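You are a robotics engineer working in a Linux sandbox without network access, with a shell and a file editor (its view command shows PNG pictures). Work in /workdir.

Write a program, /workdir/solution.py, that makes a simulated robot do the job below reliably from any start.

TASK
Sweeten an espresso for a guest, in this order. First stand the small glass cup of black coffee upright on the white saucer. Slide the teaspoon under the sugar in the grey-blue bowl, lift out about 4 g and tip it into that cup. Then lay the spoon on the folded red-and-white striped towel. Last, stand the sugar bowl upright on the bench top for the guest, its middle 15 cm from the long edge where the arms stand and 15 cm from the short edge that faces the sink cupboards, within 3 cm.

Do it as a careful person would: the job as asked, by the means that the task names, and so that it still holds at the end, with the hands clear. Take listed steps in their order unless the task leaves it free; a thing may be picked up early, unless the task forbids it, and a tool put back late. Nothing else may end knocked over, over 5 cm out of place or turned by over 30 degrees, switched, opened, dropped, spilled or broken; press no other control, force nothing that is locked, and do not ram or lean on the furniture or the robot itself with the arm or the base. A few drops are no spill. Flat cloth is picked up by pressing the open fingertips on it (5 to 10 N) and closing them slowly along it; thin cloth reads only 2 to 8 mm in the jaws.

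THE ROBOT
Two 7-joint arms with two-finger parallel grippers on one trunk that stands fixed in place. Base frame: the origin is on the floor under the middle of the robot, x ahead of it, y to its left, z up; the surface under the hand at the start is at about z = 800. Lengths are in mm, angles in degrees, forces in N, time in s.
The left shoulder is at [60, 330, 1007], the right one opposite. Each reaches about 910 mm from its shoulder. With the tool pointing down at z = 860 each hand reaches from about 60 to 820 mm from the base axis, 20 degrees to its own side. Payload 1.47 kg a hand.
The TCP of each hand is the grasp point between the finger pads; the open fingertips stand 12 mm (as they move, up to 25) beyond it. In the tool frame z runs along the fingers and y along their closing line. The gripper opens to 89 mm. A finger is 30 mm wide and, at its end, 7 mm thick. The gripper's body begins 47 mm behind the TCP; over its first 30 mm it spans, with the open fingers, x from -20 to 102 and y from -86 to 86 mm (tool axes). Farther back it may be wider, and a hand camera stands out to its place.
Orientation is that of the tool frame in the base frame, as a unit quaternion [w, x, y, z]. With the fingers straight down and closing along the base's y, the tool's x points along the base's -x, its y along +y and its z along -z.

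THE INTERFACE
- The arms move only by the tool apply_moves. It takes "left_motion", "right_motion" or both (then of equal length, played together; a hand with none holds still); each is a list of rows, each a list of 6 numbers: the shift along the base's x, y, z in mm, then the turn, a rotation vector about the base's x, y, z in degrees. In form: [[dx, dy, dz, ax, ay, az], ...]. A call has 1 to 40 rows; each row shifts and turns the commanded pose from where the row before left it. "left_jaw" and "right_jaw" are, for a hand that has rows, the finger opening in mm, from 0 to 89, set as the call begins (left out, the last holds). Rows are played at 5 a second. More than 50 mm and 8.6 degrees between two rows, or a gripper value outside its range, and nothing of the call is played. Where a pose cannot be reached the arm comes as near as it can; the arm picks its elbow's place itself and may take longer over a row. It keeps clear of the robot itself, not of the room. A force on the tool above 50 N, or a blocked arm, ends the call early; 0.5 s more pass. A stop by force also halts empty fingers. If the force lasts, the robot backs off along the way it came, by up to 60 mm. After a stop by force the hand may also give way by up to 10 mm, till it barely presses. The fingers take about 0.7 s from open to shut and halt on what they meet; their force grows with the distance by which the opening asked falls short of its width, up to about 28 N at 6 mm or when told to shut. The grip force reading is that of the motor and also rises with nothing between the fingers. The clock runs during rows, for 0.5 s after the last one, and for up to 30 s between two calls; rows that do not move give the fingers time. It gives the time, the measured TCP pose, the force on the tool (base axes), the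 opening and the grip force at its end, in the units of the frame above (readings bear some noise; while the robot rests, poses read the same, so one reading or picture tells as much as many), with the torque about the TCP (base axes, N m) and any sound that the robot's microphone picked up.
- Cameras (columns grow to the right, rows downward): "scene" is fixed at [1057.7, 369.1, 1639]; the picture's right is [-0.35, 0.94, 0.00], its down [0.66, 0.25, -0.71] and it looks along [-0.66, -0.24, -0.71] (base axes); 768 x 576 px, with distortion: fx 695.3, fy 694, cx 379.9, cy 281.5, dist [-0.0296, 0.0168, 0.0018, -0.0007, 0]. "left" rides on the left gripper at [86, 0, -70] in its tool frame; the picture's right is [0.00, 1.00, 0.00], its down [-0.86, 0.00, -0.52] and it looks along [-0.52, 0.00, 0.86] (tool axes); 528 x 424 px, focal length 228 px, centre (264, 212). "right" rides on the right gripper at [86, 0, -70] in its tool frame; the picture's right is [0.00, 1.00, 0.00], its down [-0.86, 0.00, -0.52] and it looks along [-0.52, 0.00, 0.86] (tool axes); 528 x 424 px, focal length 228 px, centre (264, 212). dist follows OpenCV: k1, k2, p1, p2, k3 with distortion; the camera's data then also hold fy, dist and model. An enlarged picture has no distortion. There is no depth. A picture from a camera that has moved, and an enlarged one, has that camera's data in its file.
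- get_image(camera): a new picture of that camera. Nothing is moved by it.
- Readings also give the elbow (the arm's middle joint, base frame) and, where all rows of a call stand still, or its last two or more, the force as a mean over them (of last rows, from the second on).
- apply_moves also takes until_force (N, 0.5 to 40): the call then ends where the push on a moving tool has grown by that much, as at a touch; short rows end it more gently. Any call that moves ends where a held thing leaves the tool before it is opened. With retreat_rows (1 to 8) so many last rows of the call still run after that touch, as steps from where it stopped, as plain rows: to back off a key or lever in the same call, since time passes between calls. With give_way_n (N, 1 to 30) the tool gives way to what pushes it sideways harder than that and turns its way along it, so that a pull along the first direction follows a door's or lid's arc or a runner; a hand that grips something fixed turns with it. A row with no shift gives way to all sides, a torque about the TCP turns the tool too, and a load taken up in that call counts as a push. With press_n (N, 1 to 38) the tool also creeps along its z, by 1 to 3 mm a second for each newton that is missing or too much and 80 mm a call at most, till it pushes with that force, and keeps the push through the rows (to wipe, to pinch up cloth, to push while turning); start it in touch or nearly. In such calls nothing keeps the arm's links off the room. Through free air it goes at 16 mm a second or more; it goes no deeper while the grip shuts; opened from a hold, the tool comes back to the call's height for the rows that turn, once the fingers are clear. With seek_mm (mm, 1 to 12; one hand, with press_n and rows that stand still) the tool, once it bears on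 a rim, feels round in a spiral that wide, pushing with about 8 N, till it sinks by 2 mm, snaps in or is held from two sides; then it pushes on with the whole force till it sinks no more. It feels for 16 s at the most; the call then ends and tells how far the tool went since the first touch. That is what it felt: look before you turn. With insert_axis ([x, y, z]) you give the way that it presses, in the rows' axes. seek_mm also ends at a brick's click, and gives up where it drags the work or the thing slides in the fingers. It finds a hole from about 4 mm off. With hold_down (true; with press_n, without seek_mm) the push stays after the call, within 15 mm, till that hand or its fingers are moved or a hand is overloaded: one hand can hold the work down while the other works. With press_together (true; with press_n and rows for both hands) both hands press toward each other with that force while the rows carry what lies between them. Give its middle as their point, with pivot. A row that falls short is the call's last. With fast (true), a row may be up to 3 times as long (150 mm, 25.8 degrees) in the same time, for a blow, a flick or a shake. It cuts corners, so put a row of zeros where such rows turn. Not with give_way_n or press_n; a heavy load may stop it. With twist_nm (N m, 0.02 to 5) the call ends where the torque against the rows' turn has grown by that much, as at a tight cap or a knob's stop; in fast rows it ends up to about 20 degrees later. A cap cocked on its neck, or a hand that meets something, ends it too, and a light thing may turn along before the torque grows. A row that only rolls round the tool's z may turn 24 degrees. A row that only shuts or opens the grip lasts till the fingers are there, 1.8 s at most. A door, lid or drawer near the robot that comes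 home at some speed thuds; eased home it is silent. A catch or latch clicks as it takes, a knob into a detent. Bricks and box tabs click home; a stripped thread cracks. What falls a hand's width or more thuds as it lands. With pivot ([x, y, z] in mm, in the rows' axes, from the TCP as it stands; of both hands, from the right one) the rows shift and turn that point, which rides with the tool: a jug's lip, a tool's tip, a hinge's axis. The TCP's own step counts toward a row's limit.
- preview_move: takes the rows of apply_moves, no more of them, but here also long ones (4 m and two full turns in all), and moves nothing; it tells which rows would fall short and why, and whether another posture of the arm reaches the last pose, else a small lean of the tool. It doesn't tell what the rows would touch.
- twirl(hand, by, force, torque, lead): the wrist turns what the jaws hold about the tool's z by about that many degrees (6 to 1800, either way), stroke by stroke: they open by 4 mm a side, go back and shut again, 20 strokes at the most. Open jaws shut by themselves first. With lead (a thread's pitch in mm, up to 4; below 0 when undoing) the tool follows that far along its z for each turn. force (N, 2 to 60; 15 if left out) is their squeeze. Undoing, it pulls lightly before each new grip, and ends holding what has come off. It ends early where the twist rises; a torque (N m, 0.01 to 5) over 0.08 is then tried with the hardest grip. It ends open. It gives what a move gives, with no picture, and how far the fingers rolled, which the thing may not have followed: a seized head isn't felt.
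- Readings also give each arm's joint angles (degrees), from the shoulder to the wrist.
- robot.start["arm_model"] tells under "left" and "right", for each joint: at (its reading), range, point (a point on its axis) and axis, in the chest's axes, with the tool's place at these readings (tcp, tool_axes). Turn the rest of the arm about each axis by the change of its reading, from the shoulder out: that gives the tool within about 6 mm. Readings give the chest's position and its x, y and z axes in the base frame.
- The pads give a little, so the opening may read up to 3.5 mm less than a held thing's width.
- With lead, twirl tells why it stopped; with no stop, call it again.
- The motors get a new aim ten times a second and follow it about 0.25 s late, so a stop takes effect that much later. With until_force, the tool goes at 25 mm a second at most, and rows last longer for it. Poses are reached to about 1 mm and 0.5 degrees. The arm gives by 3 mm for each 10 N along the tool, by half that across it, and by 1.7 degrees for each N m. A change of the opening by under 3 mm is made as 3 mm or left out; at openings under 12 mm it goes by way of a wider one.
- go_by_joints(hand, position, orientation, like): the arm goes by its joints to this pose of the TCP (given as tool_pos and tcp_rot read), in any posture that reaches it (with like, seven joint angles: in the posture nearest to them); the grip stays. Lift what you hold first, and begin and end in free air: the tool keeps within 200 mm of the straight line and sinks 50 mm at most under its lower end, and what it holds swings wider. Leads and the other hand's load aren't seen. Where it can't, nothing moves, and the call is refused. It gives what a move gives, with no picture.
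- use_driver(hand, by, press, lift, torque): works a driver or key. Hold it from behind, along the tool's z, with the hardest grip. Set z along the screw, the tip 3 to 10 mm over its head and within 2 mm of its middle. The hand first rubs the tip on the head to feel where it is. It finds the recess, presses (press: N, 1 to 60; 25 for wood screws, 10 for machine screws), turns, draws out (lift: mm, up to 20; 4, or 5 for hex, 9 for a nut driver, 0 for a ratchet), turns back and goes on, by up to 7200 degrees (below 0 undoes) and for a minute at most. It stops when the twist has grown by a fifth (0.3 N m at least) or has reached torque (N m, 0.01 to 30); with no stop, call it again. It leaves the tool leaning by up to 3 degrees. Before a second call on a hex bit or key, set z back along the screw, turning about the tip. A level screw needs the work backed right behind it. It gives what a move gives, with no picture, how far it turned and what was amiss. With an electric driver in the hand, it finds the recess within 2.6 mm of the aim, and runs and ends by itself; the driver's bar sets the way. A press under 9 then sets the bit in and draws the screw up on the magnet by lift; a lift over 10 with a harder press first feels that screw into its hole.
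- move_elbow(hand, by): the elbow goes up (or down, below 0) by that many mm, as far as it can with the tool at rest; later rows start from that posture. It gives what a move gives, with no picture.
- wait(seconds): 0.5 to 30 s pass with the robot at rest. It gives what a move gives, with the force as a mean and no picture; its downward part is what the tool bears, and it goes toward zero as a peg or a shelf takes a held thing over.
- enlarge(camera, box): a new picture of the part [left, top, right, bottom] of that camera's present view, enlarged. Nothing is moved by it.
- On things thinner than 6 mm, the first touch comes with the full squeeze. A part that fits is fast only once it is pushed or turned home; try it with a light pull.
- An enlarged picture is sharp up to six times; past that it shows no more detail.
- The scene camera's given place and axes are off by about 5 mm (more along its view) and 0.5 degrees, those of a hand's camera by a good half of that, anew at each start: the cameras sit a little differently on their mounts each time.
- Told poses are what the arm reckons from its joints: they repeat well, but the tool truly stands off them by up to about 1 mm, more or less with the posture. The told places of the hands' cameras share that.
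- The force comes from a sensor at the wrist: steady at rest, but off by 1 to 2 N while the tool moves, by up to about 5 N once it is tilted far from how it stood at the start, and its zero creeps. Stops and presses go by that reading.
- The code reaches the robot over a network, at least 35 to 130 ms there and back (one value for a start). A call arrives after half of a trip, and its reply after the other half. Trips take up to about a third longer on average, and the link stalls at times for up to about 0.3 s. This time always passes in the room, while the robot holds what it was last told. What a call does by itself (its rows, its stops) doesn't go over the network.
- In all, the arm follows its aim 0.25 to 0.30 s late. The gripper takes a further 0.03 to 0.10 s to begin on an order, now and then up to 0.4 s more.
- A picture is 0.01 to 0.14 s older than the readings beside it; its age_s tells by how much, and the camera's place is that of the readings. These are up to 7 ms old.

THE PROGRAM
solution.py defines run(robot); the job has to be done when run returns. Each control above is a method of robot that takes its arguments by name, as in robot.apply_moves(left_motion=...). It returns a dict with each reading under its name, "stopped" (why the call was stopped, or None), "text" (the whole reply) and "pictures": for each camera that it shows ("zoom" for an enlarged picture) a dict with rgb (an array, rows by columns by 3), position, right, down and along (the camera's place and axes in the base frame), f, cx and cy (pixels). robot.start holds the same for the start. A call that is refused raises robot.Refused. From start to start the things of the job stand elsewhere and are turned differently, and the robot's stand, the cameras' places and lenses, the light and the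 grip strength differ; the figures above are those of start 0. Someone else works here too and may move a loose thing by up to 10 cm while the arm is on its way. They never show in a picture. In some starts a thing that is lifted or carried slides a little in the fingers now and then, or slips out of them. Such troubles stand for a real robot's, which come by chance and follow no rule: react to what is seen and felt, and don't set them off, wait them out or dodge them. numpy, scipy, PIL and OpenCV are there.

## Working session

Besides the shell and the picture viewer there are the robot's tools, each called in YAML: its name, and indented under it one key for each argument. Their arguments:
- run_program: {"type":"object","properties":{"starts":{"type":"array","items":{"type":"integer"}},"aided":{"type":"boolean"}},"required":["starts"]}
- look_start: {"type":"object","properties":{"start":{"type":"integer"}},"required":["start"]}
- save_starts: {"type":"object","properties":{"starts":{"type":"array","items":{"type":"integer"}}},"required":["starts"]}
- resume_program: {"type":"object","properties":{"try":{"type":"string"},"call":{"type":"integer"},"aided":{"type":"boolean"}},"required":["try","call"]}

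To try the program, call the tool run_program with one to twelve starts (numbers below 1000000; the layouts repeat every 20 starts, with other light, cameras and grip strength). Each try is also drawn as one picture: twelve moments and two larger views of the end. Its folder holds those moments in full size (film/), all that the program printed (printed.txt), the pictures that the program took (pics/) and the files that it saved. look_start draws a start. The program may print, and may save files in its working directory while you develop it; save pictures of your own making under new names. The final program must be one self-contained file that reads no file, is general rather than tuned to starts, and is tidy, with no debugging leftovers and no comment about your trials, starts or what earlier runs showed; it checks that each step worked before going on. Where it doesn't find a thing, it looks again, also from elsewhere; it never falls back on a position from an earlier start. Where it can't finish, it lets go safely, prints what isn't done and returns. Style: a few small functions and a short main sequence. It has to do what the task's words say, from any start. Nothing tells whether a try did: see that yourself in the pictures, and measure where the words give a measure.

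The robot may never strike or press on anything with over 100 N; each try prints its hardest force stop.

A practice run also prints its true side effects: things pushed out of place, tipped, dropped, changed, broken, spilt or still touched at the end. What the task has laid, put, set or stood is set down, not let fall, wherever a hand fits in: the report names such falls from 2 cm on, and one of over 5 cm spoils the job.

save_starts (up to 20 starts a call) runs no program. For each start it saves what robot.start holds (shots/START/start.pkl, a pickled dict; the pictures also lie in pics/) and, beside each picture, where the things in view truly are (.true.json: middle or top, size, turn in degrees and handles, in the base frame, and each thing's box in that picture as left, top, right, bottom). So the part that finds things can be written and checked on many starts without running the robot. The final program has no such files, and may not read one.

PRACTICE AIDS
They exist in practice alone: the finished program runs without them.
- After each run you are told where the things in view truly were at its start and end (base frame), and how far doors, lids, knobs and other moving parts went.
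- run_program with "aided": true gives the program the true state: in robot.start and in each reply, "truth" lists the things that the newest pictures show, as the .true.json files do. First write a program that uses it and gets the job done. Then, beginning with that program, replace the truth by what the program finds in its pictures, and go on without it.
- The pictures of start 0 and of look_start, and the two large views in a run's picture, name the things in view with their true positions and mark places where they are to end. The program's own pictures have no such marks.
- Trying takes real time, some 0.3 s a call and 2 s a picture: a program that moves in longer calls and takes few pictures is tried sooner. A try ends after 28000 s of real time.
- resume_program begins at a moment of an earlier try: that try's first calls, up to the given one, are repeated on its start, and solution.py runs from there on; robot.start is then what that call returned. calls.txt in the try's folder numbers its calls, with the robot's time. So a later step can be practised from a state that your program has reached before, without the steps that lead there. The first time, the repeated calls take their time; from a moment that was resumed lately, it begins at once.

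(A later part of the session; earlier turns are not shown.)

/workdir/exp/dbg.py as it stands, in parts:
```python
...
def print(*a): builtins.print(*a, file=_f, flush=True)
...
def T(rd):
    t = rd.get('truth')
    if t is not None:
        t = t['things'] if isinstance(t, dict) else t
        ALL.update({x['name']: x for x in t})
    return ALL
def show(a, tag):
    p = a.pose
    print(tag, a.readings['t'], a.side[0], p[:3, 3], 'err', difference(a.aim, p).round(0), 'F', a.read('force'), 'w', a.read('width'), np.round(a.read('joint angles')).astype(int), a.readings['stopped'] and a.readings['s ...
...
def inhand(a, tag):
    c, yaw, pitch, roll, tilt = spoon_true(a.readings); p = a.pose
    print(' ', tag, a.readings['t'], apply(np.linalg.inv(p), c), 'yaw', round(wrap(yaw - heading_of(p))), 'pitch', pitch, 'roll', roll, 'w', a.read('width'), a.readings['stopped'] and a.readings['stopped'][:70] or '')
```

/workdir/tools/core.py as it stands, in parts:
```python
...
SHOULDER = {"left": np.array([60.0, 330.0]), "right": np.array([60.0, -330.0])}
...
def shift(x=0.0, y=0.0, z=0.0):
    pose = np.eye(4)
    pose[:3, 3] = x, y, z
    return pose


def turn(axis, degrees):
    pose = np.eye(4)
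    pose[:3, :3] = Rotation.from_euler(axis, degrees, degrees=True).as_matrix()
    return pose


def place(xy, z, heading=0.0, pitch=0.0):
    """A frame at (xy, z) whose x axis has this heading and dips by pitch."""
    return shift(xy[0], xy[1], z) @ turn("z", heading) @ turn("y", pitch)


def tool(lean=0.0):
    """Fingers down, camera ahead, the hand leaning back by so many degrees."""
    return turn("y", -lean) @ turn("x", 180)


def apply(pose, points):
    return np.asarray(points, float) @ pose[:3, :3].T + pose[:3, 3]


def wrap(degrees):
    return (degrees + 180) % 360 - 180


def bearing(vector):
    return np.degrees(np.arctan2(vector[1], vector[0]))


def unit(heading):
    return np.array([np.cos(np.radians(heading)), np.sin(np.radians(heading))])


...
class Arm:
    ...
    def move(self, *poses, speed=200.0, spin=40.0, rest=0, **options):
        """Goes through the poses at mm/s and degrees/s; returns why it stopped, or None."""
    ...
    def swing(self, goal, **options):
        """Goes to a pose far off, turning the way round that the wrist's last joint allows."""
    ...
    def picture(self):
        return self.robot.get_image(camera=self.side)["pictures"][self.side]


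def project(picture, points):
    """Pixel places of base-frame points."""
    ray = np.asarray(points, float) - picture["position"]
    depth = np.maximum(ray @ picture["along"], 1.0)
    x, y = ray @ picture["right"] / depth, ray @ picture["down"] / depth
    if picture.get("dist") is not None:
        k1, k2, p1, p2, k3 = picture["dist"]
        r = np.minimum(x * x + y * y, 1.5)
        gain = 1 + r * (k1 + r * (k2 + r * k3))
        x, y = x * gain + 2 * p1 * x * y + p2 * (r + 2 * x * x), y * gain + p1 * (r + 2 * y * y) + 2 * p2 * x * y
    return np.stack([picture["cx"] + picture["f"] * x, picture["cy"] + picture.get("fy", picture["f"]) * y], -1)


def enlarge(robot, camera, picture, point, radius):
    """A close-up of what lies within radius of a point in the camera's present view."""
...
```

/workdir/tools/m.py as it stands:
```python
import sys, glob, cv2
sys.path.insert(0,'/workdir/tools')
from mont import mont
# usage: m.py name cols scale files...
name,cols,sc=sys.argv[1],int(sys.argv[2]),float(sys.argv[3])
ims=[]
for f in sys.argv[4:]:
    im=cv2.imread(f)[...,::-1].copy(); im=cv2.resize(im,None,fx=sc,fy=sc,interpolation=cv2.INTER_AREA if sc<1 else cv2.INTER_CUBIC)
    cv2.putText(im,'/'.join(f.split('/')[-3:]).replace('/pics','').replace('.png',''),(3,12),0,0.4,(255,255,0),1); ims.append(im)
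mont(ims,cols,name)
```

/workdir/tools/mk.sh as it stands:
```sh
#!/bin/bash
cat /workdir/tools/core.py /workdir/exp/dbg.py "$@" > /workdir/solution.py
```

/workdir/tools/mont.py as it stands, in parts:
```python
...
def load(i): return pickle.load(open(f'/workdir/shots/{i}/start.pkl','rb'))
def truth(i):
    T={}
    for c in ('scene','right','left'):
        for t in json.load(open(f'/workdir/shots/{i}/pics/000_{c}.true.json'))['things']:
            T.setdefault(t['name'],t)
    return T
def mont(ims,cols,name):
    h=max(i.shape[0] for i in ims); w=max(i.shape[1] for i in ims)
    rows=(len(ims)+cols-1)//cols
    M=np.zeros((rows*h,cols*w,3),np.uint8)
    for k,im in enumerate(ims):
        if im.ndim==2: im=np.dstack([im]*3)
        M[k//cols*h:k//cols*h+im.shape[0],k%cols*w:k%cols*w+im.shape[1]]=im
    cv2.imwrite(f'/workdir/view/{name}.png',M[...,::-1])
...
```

resume_program:
  try: "010_start9"
  call: 24
  aided: true

```text
start 9: the program ran to its end; ended at 177 s after 57 calls; force stops 0; side effects: teaspoon tipped; spilled 12 ml or g; teaspoon is still touched; something was spilt; picture: runs/014_start9/film.png
truly, at the start (base frame, mm): small glass cup middle [717.0, 223.0, 838.0], turned -173.0 degrees; saucer middle [384.0, 318.0, 810.0], turned -17.0 degrees; teaspoon middle [407.0, -302.0, 807.0], turned 172.0 degrees; sugar bowl middle [400.0, -50.0, 883.0], turned -90.0 degrees; folded tea towel middle [619.0, -71.0, 808.0], turned -84.0 degrees; coffee bench front top [420.0, 520.0, 800.0], turned -90.0 degrees; sugar box middle [400.0, -50.0, 827.0], turned -90.0 degrees; cup size dial middle [632.0, 745.0, 1063.0], turned to -50.0 degrees (shut -50.0, open 50.0); steam machine brew button middle [638.0, 747.0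, 1031.0], slid to -0.0 (shut 0.0, open 2.0); folding cup shelf middle [601.0, 828.0, 945.0], turned to 92.0 degrees (shut 0.0, open 92.0); used vanilla coffee capsule middle [617.0, 687.0, 814.0], turned -86.0 degrees; steam wand middle [671.0, 757.0, 940.0], turned to 0.0 degrees (shut 0.0, open 72.0); steam machine capsule lid middle [677.0, 807.0, 1105.0], turned to -0.0 degrees (shut 0.0, open 100.0); steam machine drip tray middle [642.0, 783.0, 828.0], turned -55.0 degrees; decaf coffee capsule middle [774.0, -116.0, 818.0], turned 55.0 degrees; dark coffee capsule middle [783.0, -21.0, 818.0], turned -38.0 degrees
truly, at the end (base frame, mm): small glass cup middle [717.0, 223.0, 838.0], turned -173.0 degrees; saucer middle [384.0, 318.0, 810.0], turned -17.0 degrees; teaspoon middle [400.0, 21.0, 1040.0], turned -90.0 degrees; sugar bowl middle [400.0, -50.0, 883.0], turned -90.0 degrees; folded tea towel middle [619.0, -71.0, 808.0], turned -84.0 degrees; coffee bench front top [420.0, 520.0, 800.0], turned -90.0 degrees; sugar box middle [400.0, -50.0, 827.0], turned -90.0 degrees
truly, parts that move: cup size dial turns from -50 (shut) to 50 (open) degrees: -50 at the start, -50 to -50 on the way, -50 at the end; steam machine brew button slides from 0 (shut) to 2 (open) mm: -0 at the start, -0 to -0 on the way, -0 at the end; folding cup shelf turns from 0 (shut) to 92 (open) degrees: 92 at the start, 92 to 92 on the way, 92 at the end; steam wand turns from 0 (shut) to 72 (open) degrees: 0 at the start, 0 to 0 on the way, 0 at the end; steam machine capsule lid turns from 0 (shut) to 100 (open) degrees: -0 at the start, -0 to -0 on the way, -0 at the end; froth dial turns from -60 (shut) to 60 (open) degrees: 60 at the start, 60 to 60 on the way,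 60 at the end; latte machine capsule lid turns from 0 (shut) to 85 (open) degrees: -0 at the start, -0 to -0 on the way, -0 at the end; frother button slides from 0 (shut) to 2 (open) mm: -0 at the start, -0 to -0 on the way, -0 at the end
```

```bash
cd /workdir; cat runs/014_start9/log.txt; python tools/m.py z3 3 0.7 runs/014_start9/pics/*_zoom.png
```

```text
eye 57.2 r [310.7 -49.8 942.7] err [ 0.  0.  1. -0. -0. -0.] F [0.0, 0.1, 0.1] w 88.7 [112 -38 -46 148 -59  65 -81] 
  empty 61.0 [27.2  0.1 54.3] yaw 1 pitch 0.3 roll 13 w 8.8 
  out 75.6 [26.4  0.7 54.6] yaw 1 pitch 0.0 roll 13 w 8.8 
  out 104.6 [27.1  0.6 54.3] yaw 0 pitch 0.3 roll 13 w 8.8 
  out 134.2 [26.4  0.  54.1] yaw 1 pitch 0.3 roll 13 w 8.8 
  out 162.0 [26.7  0.5 53.6] yaw 0 pitch 0.3 roll 13 w 8.8 
```

View /workdir/view/z3.png

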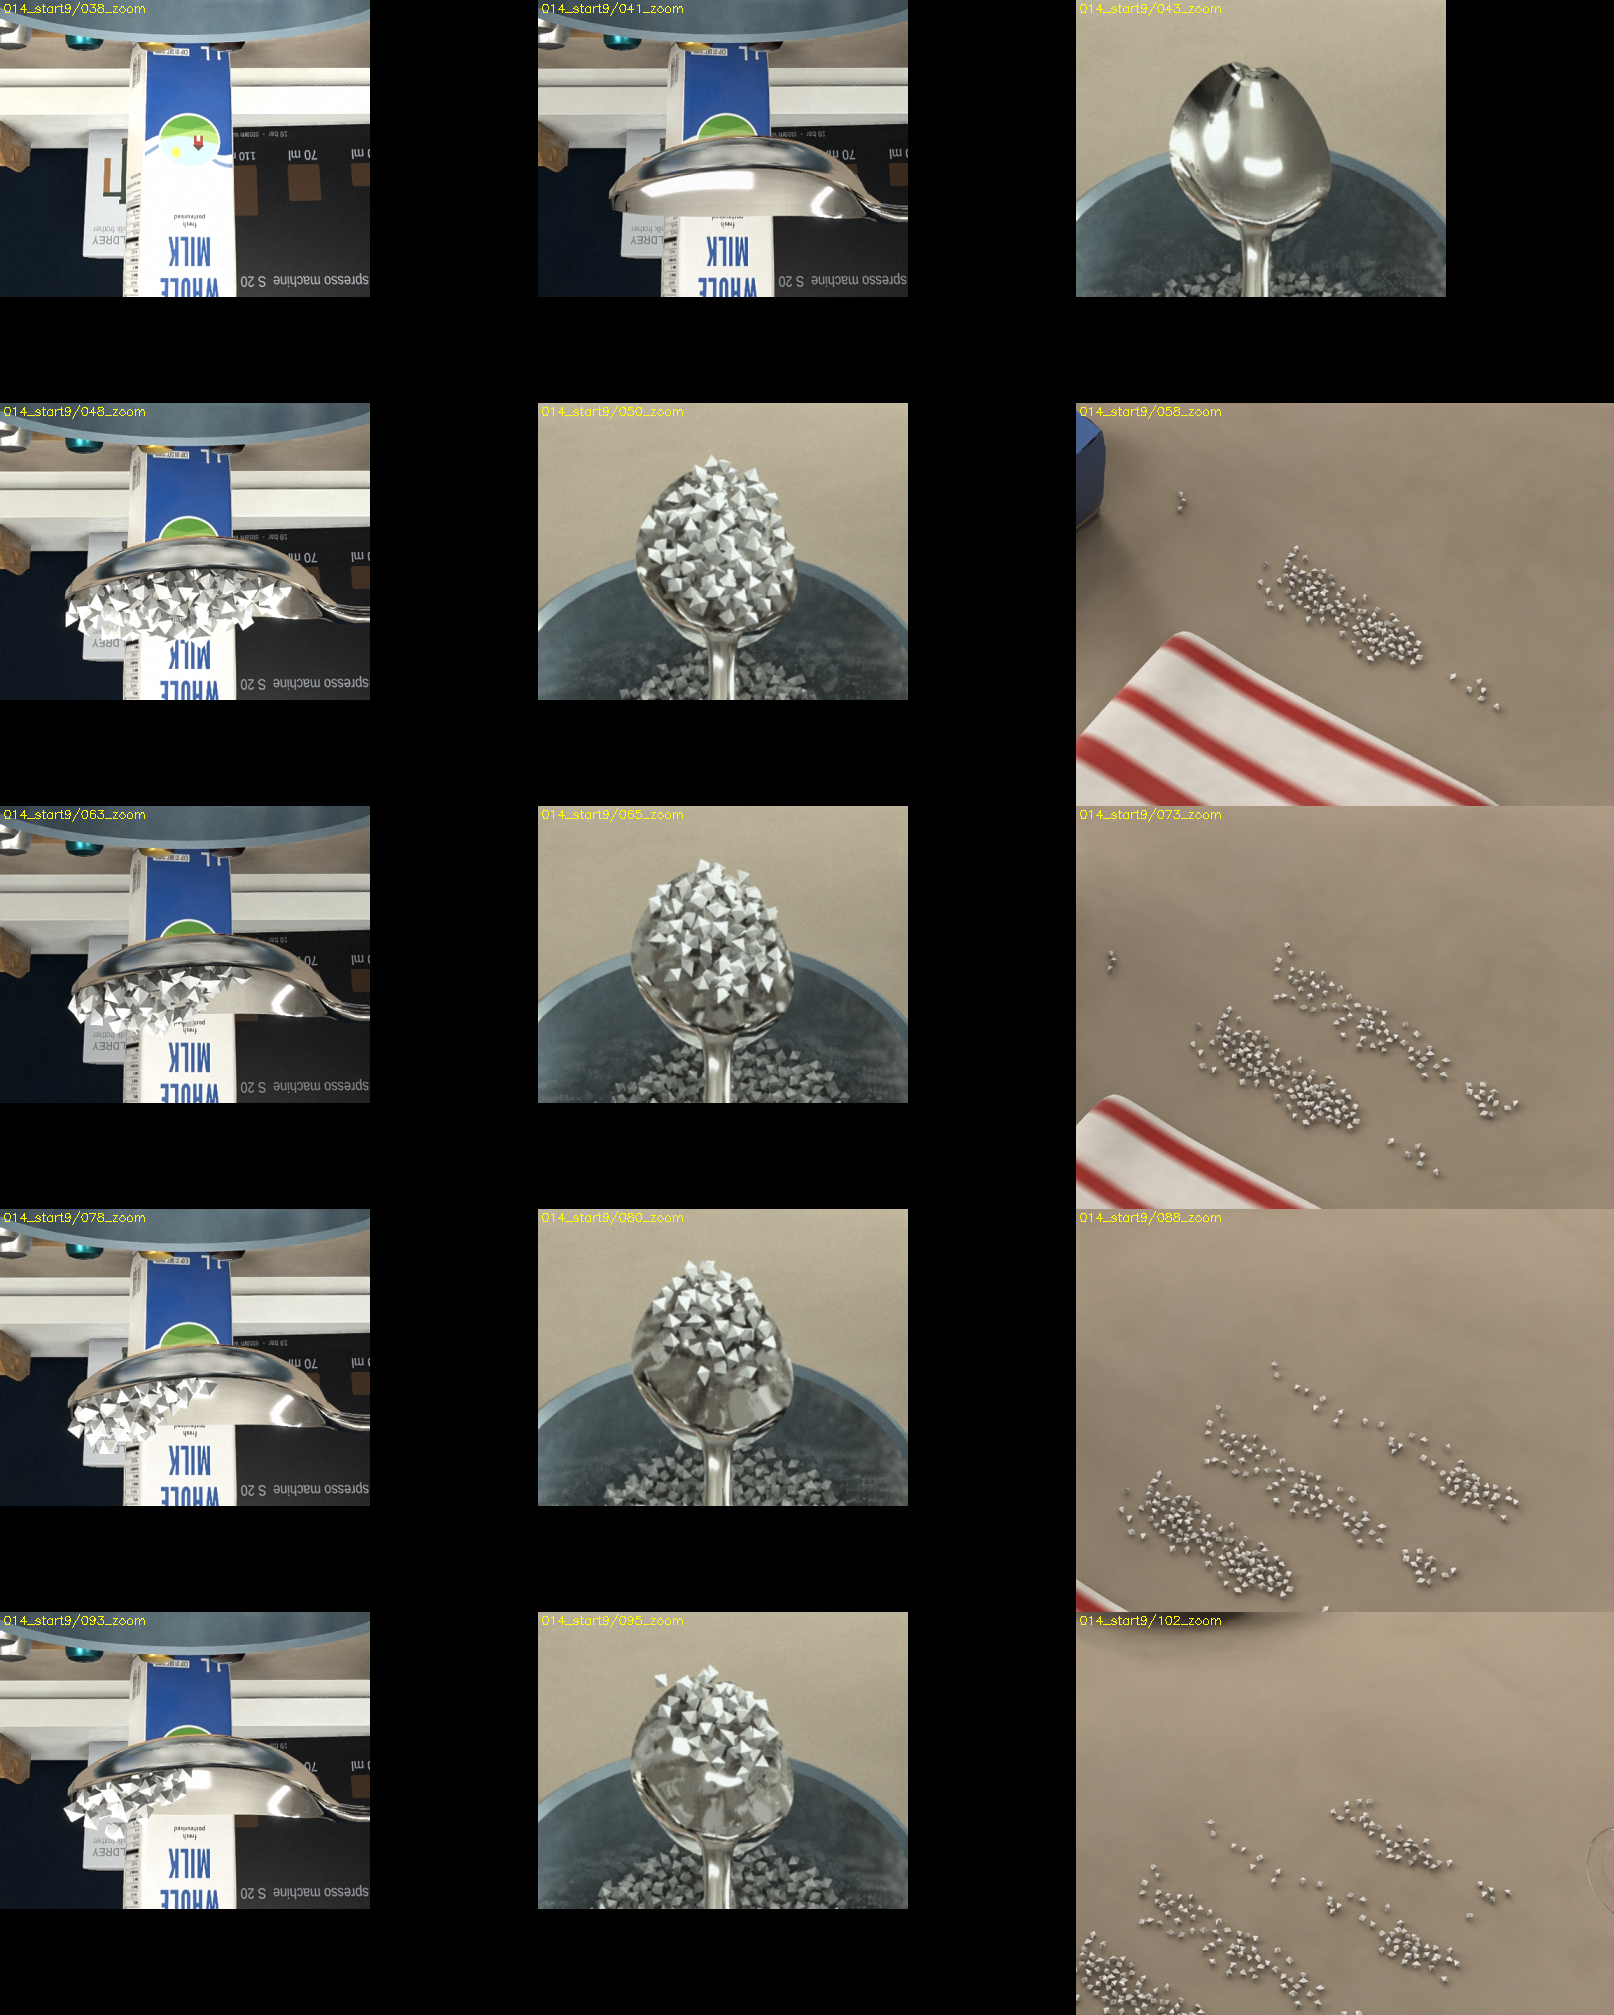

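```bash
cd /workdir; cat > exp/s3.py <<'EOF'
R_GRIP = shift(0, 0, 25.5) @ tool()
L_GRIP = shift(-45, 0, 2) @ turn('x', -13) @ shift(45, 0, -2) @ shift(-52, 0, 1.5) @ tool(65) @ shift(0, 0, -10)
TIP = shift(-70, 0, -10)
def path(p, d): return [(-8,d+2,61),(5,d+1.5,53),(18,d+1.5,46),(28,d+3.5,max(p+2,41)),(31,d+8,max(p+1,38)),(29,-25,p),(26,-8,p),(22,0,14)]
def run(robot):
    rd = dict(robot.start); L, R = Arm(robot, 'left', rd), Arm(robot, 'right', rd)
    bowl = np.array([400., -50])
    at = lambda s, z, p, h=-90, r=0, l=0: place(bowl, 912, h) @ place([s, l], z, 0, p) @ turn('x', r) @ TIP @ L_GRIP
    def photo():
        c = L.picture(); return enlarge(robot, 'left', c, apply(L.pose @ np.linalg.inv(L_GRIP), [47, 0, 10]), 22)
    eye = place(bowl + [-192, 0], 917 + 68, 180) @ tool(-12) @ shift(-86, 0, 70)
    R.swing(shift(0, -150, 80) @ eye, jaw=89); R.move(eye); show(R, 'eye')
    view = R.picture()
    side = lambda: enlarge(robot, 'right', view, np.r_[bowl + [-10, 0], 917], 26)
    G = at(22, -1, 12, r=-15, l=-10)
    L.move(at(22, 30, 12), G, speed=60, rest=2); side(); photo(); inhand(L, 'empty')
    to = lambda x, y, z, p: place([x, y], z, -90, p) @ TIP @ L_GRIP
    for k, (p, h) in enumerate(((35, -90), (33, -90))):
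        L.move(at(0, 20, 40, h), at(-18, -10, 64, h), at(-12, -42, 63, h), speed=60)
        L.move(at(-12, -60, 63, h), speed=4, until_force=1.2); show(L, 'touch'); inhand(L, 'touch')
        d = apply(L.pose @ np.linalg.inv(L_GRIP), [70, 0, 10])[2] - 912; print('depth', d)
        L.move(*[at(*q, h) for q in path(p, d)], G, speed=20, spin=15, rest=3)
        inhand(L, 'out'); side(); photo(); print(T(rd)['sugar bowl']['centre'])
        y = 70 + 60 * k
        L.move(at(22, 40, 0), speed=40); L.move(to(480, y, 957, 0), speed=80); L.move(to(480, y, 850, 25), to(480, y, 835, 38), speed=80, spin=25)
        L.move(to(650, y, 835, 52), to(500, y, 835, 80), speed=60, spin=15)
        L.move(at(-20, 80, 45))
        c = robot.get_image(camera='scene')['pictures']['scene']
        enlarge(robot, 'scene', c, [570, y, 800], 90)
EOF
tools/mk.sh exp/s3.py
```

```text
(no output)
```

resume_program:
  try: "010_start9"
  call: 24
  aided: true

```text
start 9: the program ran to its end; ended at 122 s after 33 calls; force stops 0; side effects: teaspoon tipped; spilled 9 ml or g; teaspoon is still touched; something was spilt; picture: runs/015_start9/film.png
truly, at the start (base frame, mm): small glass cup middle [717.0, 223.0, 838.0], turned -173.0 degrees; saucer middle [384.0, 318.0, 810.0], turned -17.0 degrees; teaspoon middle [407.0, -302.0, 807.0], turned 172.0 degrees; sugar bowl middle [400.0, -50.0, 883.0], turned -90.0 degrees; folded tea towel middle [619.0, -71.0, 808.0], turned -84.0 degrees; coffee bench front top [420.0, 520.0, 800.0], turned -90.0 degrees; sugar box middle [400.0, -50.0, 827.0], turned -90.0 degrees; cup size dial middle [632.0, 745.0, 1063.0], turned to -50.0 degrees (shut -50.0, open 50.0); steam machine brew button middle [638.0, 747.0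, 1031.0], slid to -0.0 (shut 0.0, open 2.0); folding cup shelf middle [601.0, 828.0, 945.0], turned to 92.0 degrees (shut 0.0, open 92.0); used vanilla coffee capsule middle [617.0, 687.0, 814.0], turned -86.0 degrees; steam wand middle [671.0, 757.0, 940.0], turned to 0.0 degrees (shut 0.0, open 72.0); steam machine capsule lid middle [677.0, 807.0, 1105.0], turned to -0.0 degrees (shut 0.0, open 100.0); steam machine drip tray middle [642.0, 783.0, 828.0], turned -55.0 degrees; decaf coffee capsule middle [774.0, -116.0, 818.0], turned 55.0 degrees; dark coffee capsule middle [783.0, -21.0, 818.0], turned -38.0 degrees
truly, at the end (base frame, mm): small glass cup middle [717.0, 223.0, 838.0], turned -173.0 degrees; saucer middle [384.0, 318.0, 810.0], turned -17.0 degrees; teaspoon middle [400.0, 21.0, 1041.0], turned -89.0 degrees; sugar bowl middle [400.0, -50.0, 883.0], turned -90.0 degrees; folded tea towel middle [619.0, -71.0, 808.0], turned -84.0 degrees; coffee bench front top [420.0, 520.0, 800.0], turned -90.0 degrees; sugar box middle [400.0, -50.0, 827.0], turned -90.0 degrees
truly, parts that move: cup size dial turns from -50 (shut) to 50 (open) degrees: -50 at the start, -50 to -50 on the way, -50 at the end; steam machine brew button slides from 0 (shut) to 2 (open) mm: -0 at the start, -0 to -0 on the way, -0 at the end; folding cup shelf turns from 0 (shut) to 92 (open) degrees: 92 at the start, 92 to 92 on the way, 92 at the end; steam wand turns from 0 (shut) to 72 (open) degrees: 0 at the start, 0 to 0 on the way, 0 at the end; steam machine capsule lid turns from 0 (shut) to 100 (open) degrees: -0 at the start, -0 to -0 on the way, -0 at the end; froth dial turns from -60 (shut) to 60 (open) degrees: 60 at the start, 60 to 60 on the way,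 60 at the end; latte machine capsule lid turns from 0 (shut) to 85 (open) degrees: -0 at the start, -0 to -0 on the way, -0 at the end
```

```bash
cd /workdir; cat runs/015_start9/log.txt; python tools/m.py z3 3 0.8 runs/015_start9/pics/*_zoom.png
```

```text
eye 57.2 r [307.3 -49.7 934.2] err [ 0.  0. -0. -0.  0. -0.] F [0.0, 0.1, 0.1] w 88.7 [119 -42 -57 142 -50  68 -90] 
  empty 61.3 [26.7  0.3 54.2] yaw -5 pitch 12.2 roll 15 w 8.8 
touch 68.4 l [400.2  25.4 975.7] err [0. 0. 0. 0. 0. 0.] F [0.3, 0.0, 0.1] w 8.8 [ 49  -1 -10 116   6  68 -42] stopped in row 15 (left hand): the force on the tool changed by as much as was asked; the 
  touch 68.4 [27.2  0.5 53.9] yaw -11 pitch 54.6 roll 38 w 8.8 stopped in row 15 (left hand): the force on the tool changed by as muc
depth -50.76079321633176
  out 76.7 [27.4  0.1 54.2] yaw -7 pitch 12.7 roll 14 w 8.8 
[400.0, -50.0, 883.0]
touch 98.4 l [400.7  25.2 975.9] err [0. 0. 0. 0. 0. 0.] F [0.5, -0.4, -0.1] w 8.8 [ 78  -1 -38 116   5  67 -41] stopped in row 15 (left hand): the force on the tool changed by as much as was asked; the 
  touch 98.4 [27.   0.2 54.1] yaw -11 pitch 54.6 roll 38 w 8.8 stopped in row 15 (left hand): the force on the tool changed by as muc
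depth -50.50465295022775
  out 106.2 [26.8  0.6 53.6] yaw -6 pitch 12.7 roll 14 w 8.8 
[400.0, -50.0, 883.0]
```

View /workdir/view/z3.png

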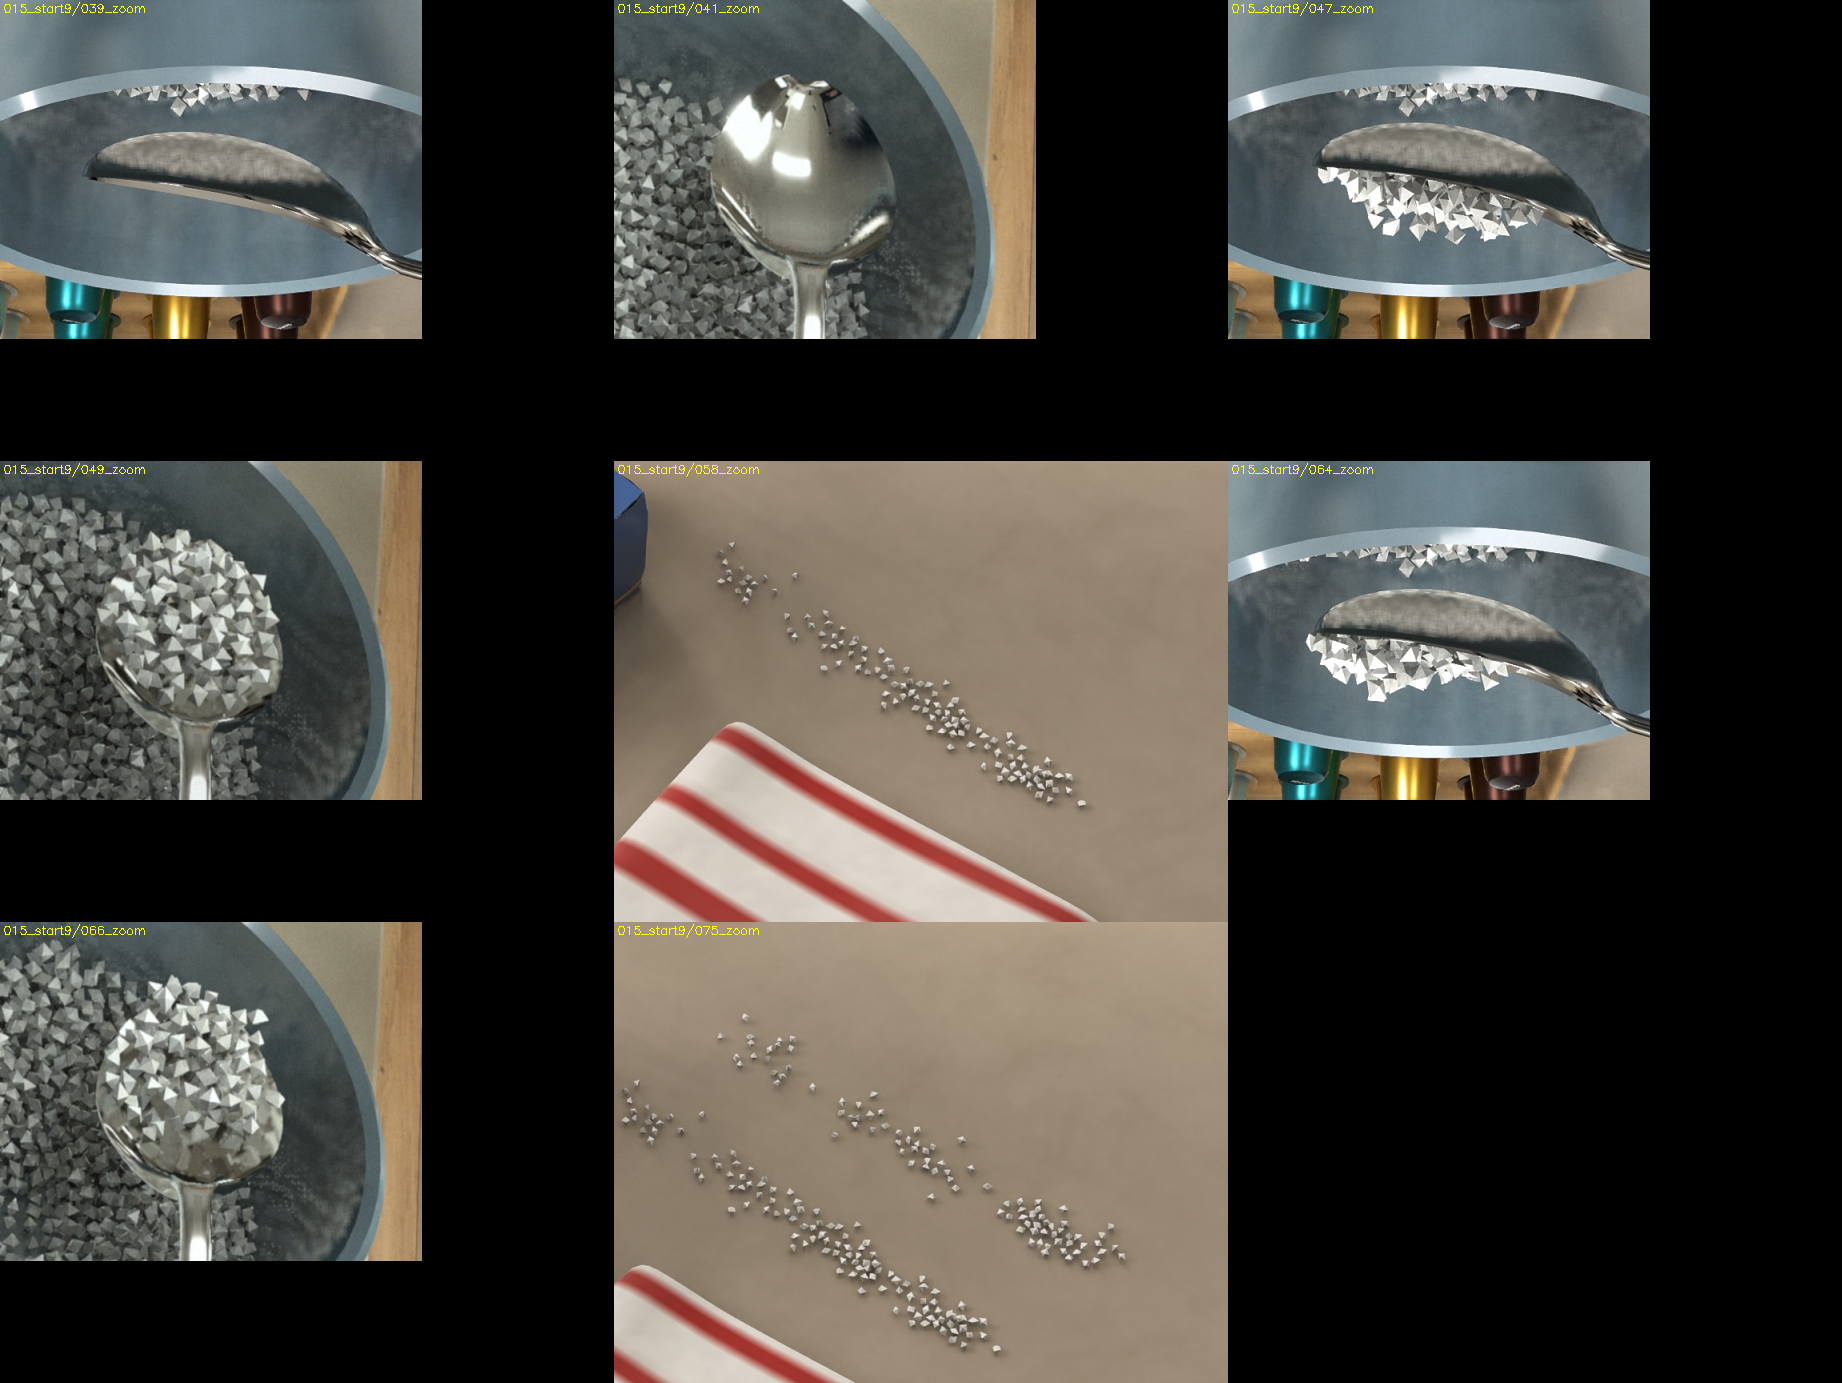

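```bash
cd /workdir; df -h . | tail -1; cat > /tmp/cl.py <<'EOF'
import sys, json; sys.path.insert(0,'/workdir/tools')
from core import *
from mont import truth
np.set_printoptions(precision=0,suppress=True,linewidth=200)
def things(i):
    out={}
    for c in ('scene','right','left'):
        for t in json.load(open(f'/workdir/shots/{i}/pics/000_{c}.true.json'))['things']:
            if 'centre' in t: out[(t['name'],tuple(t['centre']))]=t
    return list(out.values())
def dist(t,p):
    q=apply(np.linalg.inv(place(t['centre'],0,t.get('yaw',0))),[p[0],p[1],0])[:2]
    return np.linalg.norm(np.maximum(np.abs(q)-np.array(t['size'][:2])/2,0))
for i in range(20):
    T=truth(i); A=things(i)
    c=np.array(T['small glass cup']['centre'][:2])-13*unit(T['small glass cup']['yaw']); s=np.array(T['saucer']['centre'][:2])
    sp=T['teaspoon']; b=np.array(T['sugar bowl']['centre'][:2])
    near=sorted([(round(dist(t,c)),t['name'][:16],round(t['centre'][2]+t['size'][2]/2)) for t in A if t['name'] not in('small glass cup','saucer') and 'size' in t])[:2]
    way=sorted([(round(min(dist(t,c+(s-c)*k) for k in np.linspace(0,1,20))),t['name'][:16]) for t in A if t['name'] not in('small glass cup','saucer') and 'size' in t])[:1]
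    rel=apply(np.linalg.inv(place(sp['centre'],0,sp['yaw'])),[b[0],b[1],0])[:2]
    print(i,'cup',c,'hdl-az',round(wrap(T['small glass cup']['yaw']-bearing(c-SHOULDER['left']))),near,way,'saucer',s,'bowl in spoon',rel)
EOF
python /tmp/cl.py; python - <<'EOF'
import sys; sys.path.insert(0,'/workdir/tools')
import json
names={}
for i in range(20):
  for c in ('scene','right','left'):
    for t in json.load(open(f'/workdir/shots/{i}/pics/000_{c}.true.json'))['things']: names.setdefault(t['name'],t.get('size'))
print(names)
EOF
```

```text
/dev/vda        252G  1.7G   80G   3% /
0 cup [578. 483.] hdl-az 163 [(166, 'double-wall glas', 904), (186, 'used vanilla cof', 827)] [(166, 'double-wall glas')] saucer [457. 331.] bowl in spoon [ -99. -116.]
1 cup [645. 406.] hdl-az 35 [(442, 'folded tea towel', 816), (444, 'sugar box', 854)] [(117, 'sugar box')] saucer [492. 102.] bowl in spoon [187. 196.]
2 cup [759. 161.] hdl-az 34 [(218, 'folded tea towel', 816), (268, 'sugar box', 854)] [(135, 'sugar box')] saucer [475. 120.] bowl in spoon [-179.  168.]
3 cup [752. 416.] hdl-az 60 [(421, 'folded tea towel', 816), (473, 'sugar box', 854)] [(325, 'sugar box')] saucer [519. 310.] bowl in spoon [ 55. 259.]
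4 cup [603. 342.] hdl-az 22 [(214, 'folded tea towel', 816), (279, 'used vanilla cof', 827)] [(205, 'folded tea towel')] saucer [408. 219.] bowl in spoon [ 294. -147.]
5 cup [637. 439.] hdl-az -95 [(425, 'sugar box', 854), (463, 'sugar bowl', 912)] [(117, 'sugar box')] saucer [526. 150.] bowl in spoon [ -44. -124.]
6 cup [686. 206.] hdl-az -150 [(249, 'sugar box', 854), (260, 'folded tea towel', 816)] [(249, 'sugar box')] saucer [504. 395.] bowl in spoon [-243.  176.]
7 cup [712. 476.] hdl-az -173 [(478, 'folded tea towel', 816), (487, 'sugar box', 854)] [(350, 'sugar box')] saucer [433. 385.] bowl in spoon [  45. -195.]
8 cup [688. 280.] hdl-az 169 [(306, 'sugar box', 854), (313, 'folded tea towel', 816)] [(282, 'sugar box')] saucer [455. 337.] bowl in spoon [111. 324.]
9 cup [730. 225.] hdl-az -164 [(212, 'folded tea towel', 816), (225, 'dark coffee caps', 831)] [(212, 'folded tea towel')] saucer [384. 318.] bowl in spoon [  42. -249.]
10 cup [668. 304.] hdl-az 132 [(268, 'folded tea towel', 816), (305, 'sugar box', 854)] [(268, 'folded tea towel')] saucer [360. 441.] bowl in spoon [-12. 306.]
11 cup [789. 290.] hdl-az -164 [(337, 'folded tea towel', 816), (384, 'sugar box', 854)] [(334, 'folded tea towel')] saucer [537. 363.] bowl in spoon [ 163. -102.]
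12 cup [645. 445.] hdl-az -12 [(329, 'folded tea towel', 816), (386, 'sugar box', 854)] [(241, 'sugar box')] saucer [438. 326.] bowl in spoon [249. -13.]
13 cup [735. 230.] hdl-az 163 [(187, 'folded tea towel', 816), (300, 'sugar box', 854)] [(187, 'folded tea towel')] saucer [458. 378.] bowl in spoon [  49. -129.]
14 cup [619. 296.] hdl-az 71 [(267, 'sugar box', 854), (268, 'folded tea towel', 816)] [(116, 'sugar box')] saucer [358. 201.] bowl in spoon [-303.   31.]
15 cup [703. 418.] hdl-az -84 [(410, 'sugar box', 854), (437, 'folded tea towel', 816)] [(141, 'sugar box')] saucer [458. 176.] bowl in spoon [ 149. -126.]
16 cup [696. 428.] hdl-az -148 [(432, 'folded tea towel', 816), (464, 'sugar box', 854)] [(319, 'sugar box')] saucer [508. 304.] bowl in spoon [218. -28.]
17 cup [654. 167.] hdl-az 13 [(246, 'folded tea towel', 816), (269, 'sugar box', 854)] [(185, 'sugar box')] saucer [432. 170.] bowl in spoon [ 59. 313.]
18 cup [619. 300.] hdl-az 69 [(319, 'used vanilla cof', 827), (335, 'sugar box', 854)] [(193, 'sugar box')] saucer [392. 178.] bowl in spoon [180. 126.]
19 cup [608. 428.] hdl-az -126 [(343, 'folded tea towel', 816), (406, 'sugar box', 854)] [(173, 'sugar box')] saucer [443. 208.] bowl in spoon [-210.   37.]
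{'small glass cup': [82.0, 56.0, 76.0], 'saucer': [150.0, 148.0, 20.0], 'teaspoon': [140.0, 29.0, 14.0], 'sugar bowl': [96.0, 94.0, 58.0], 'folded tea towel': [158.0, 164.0, 17.0], 'coffee bench front': [1800.0, 250.0], 'sugar box': [170.0, 112.0, 54.0], 'double-wall glass mug': [127.0, 91.0, 104.0], 'froth dial': None, 'used vanilla coffee capsule': [37.0, 37.0, 26.0], 'milk container lid': [71.0, 101.0, 139.0], 'frother button': None, 'latte machine capsule lid': None, 'clear milk container': [69.0, 100.0, 100.0], 'folding cup shelf': None, 'steam wand': None, 'cup size dial': None, 'steam machine brew button': None, 'steam machine capsule lid': None, 'steam machine drip tray': [101.0, 90.0, 24.0], 'decaf coffee capsule': [37.0, 37.0, 26.0], 'dark coffee capsule': [37.0, 37.0, 26.0], 'milk spout': None}
```

```bash
cd /workdir; python - <<'EOF'
import sys; sys.path.insert(0,'/workdir/tools')
from mont import *
from core import *
ims=[]
for i in range(20):
    p=load(i)['pictures']['scene']; p={k:(np.array(v) if k in('position','right','down','along') else v) for k,v in p.items()}
    X,Y=np.meshgrid(np.arange(250,1000,2.0),np.arange(-560,800,2.0),indexing='ij')
    uv=project(p,np.dstack([X,Y,X*0+810])).astype(np.float32)
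    im=cv2.remap(p['rgb'],uv[...,0],uv[...,1],cv2.INTER_LINEAR); cv2.putText(im,str(i),(3,20),0,0.7,(255,255,0),2); ims.append(cv2.resize(im,None,fx=.7,fy=.7,interpolation=cv2.INTER_AREA))
mont(ims,4,'all')
EOF
```

```text
(no output)
```

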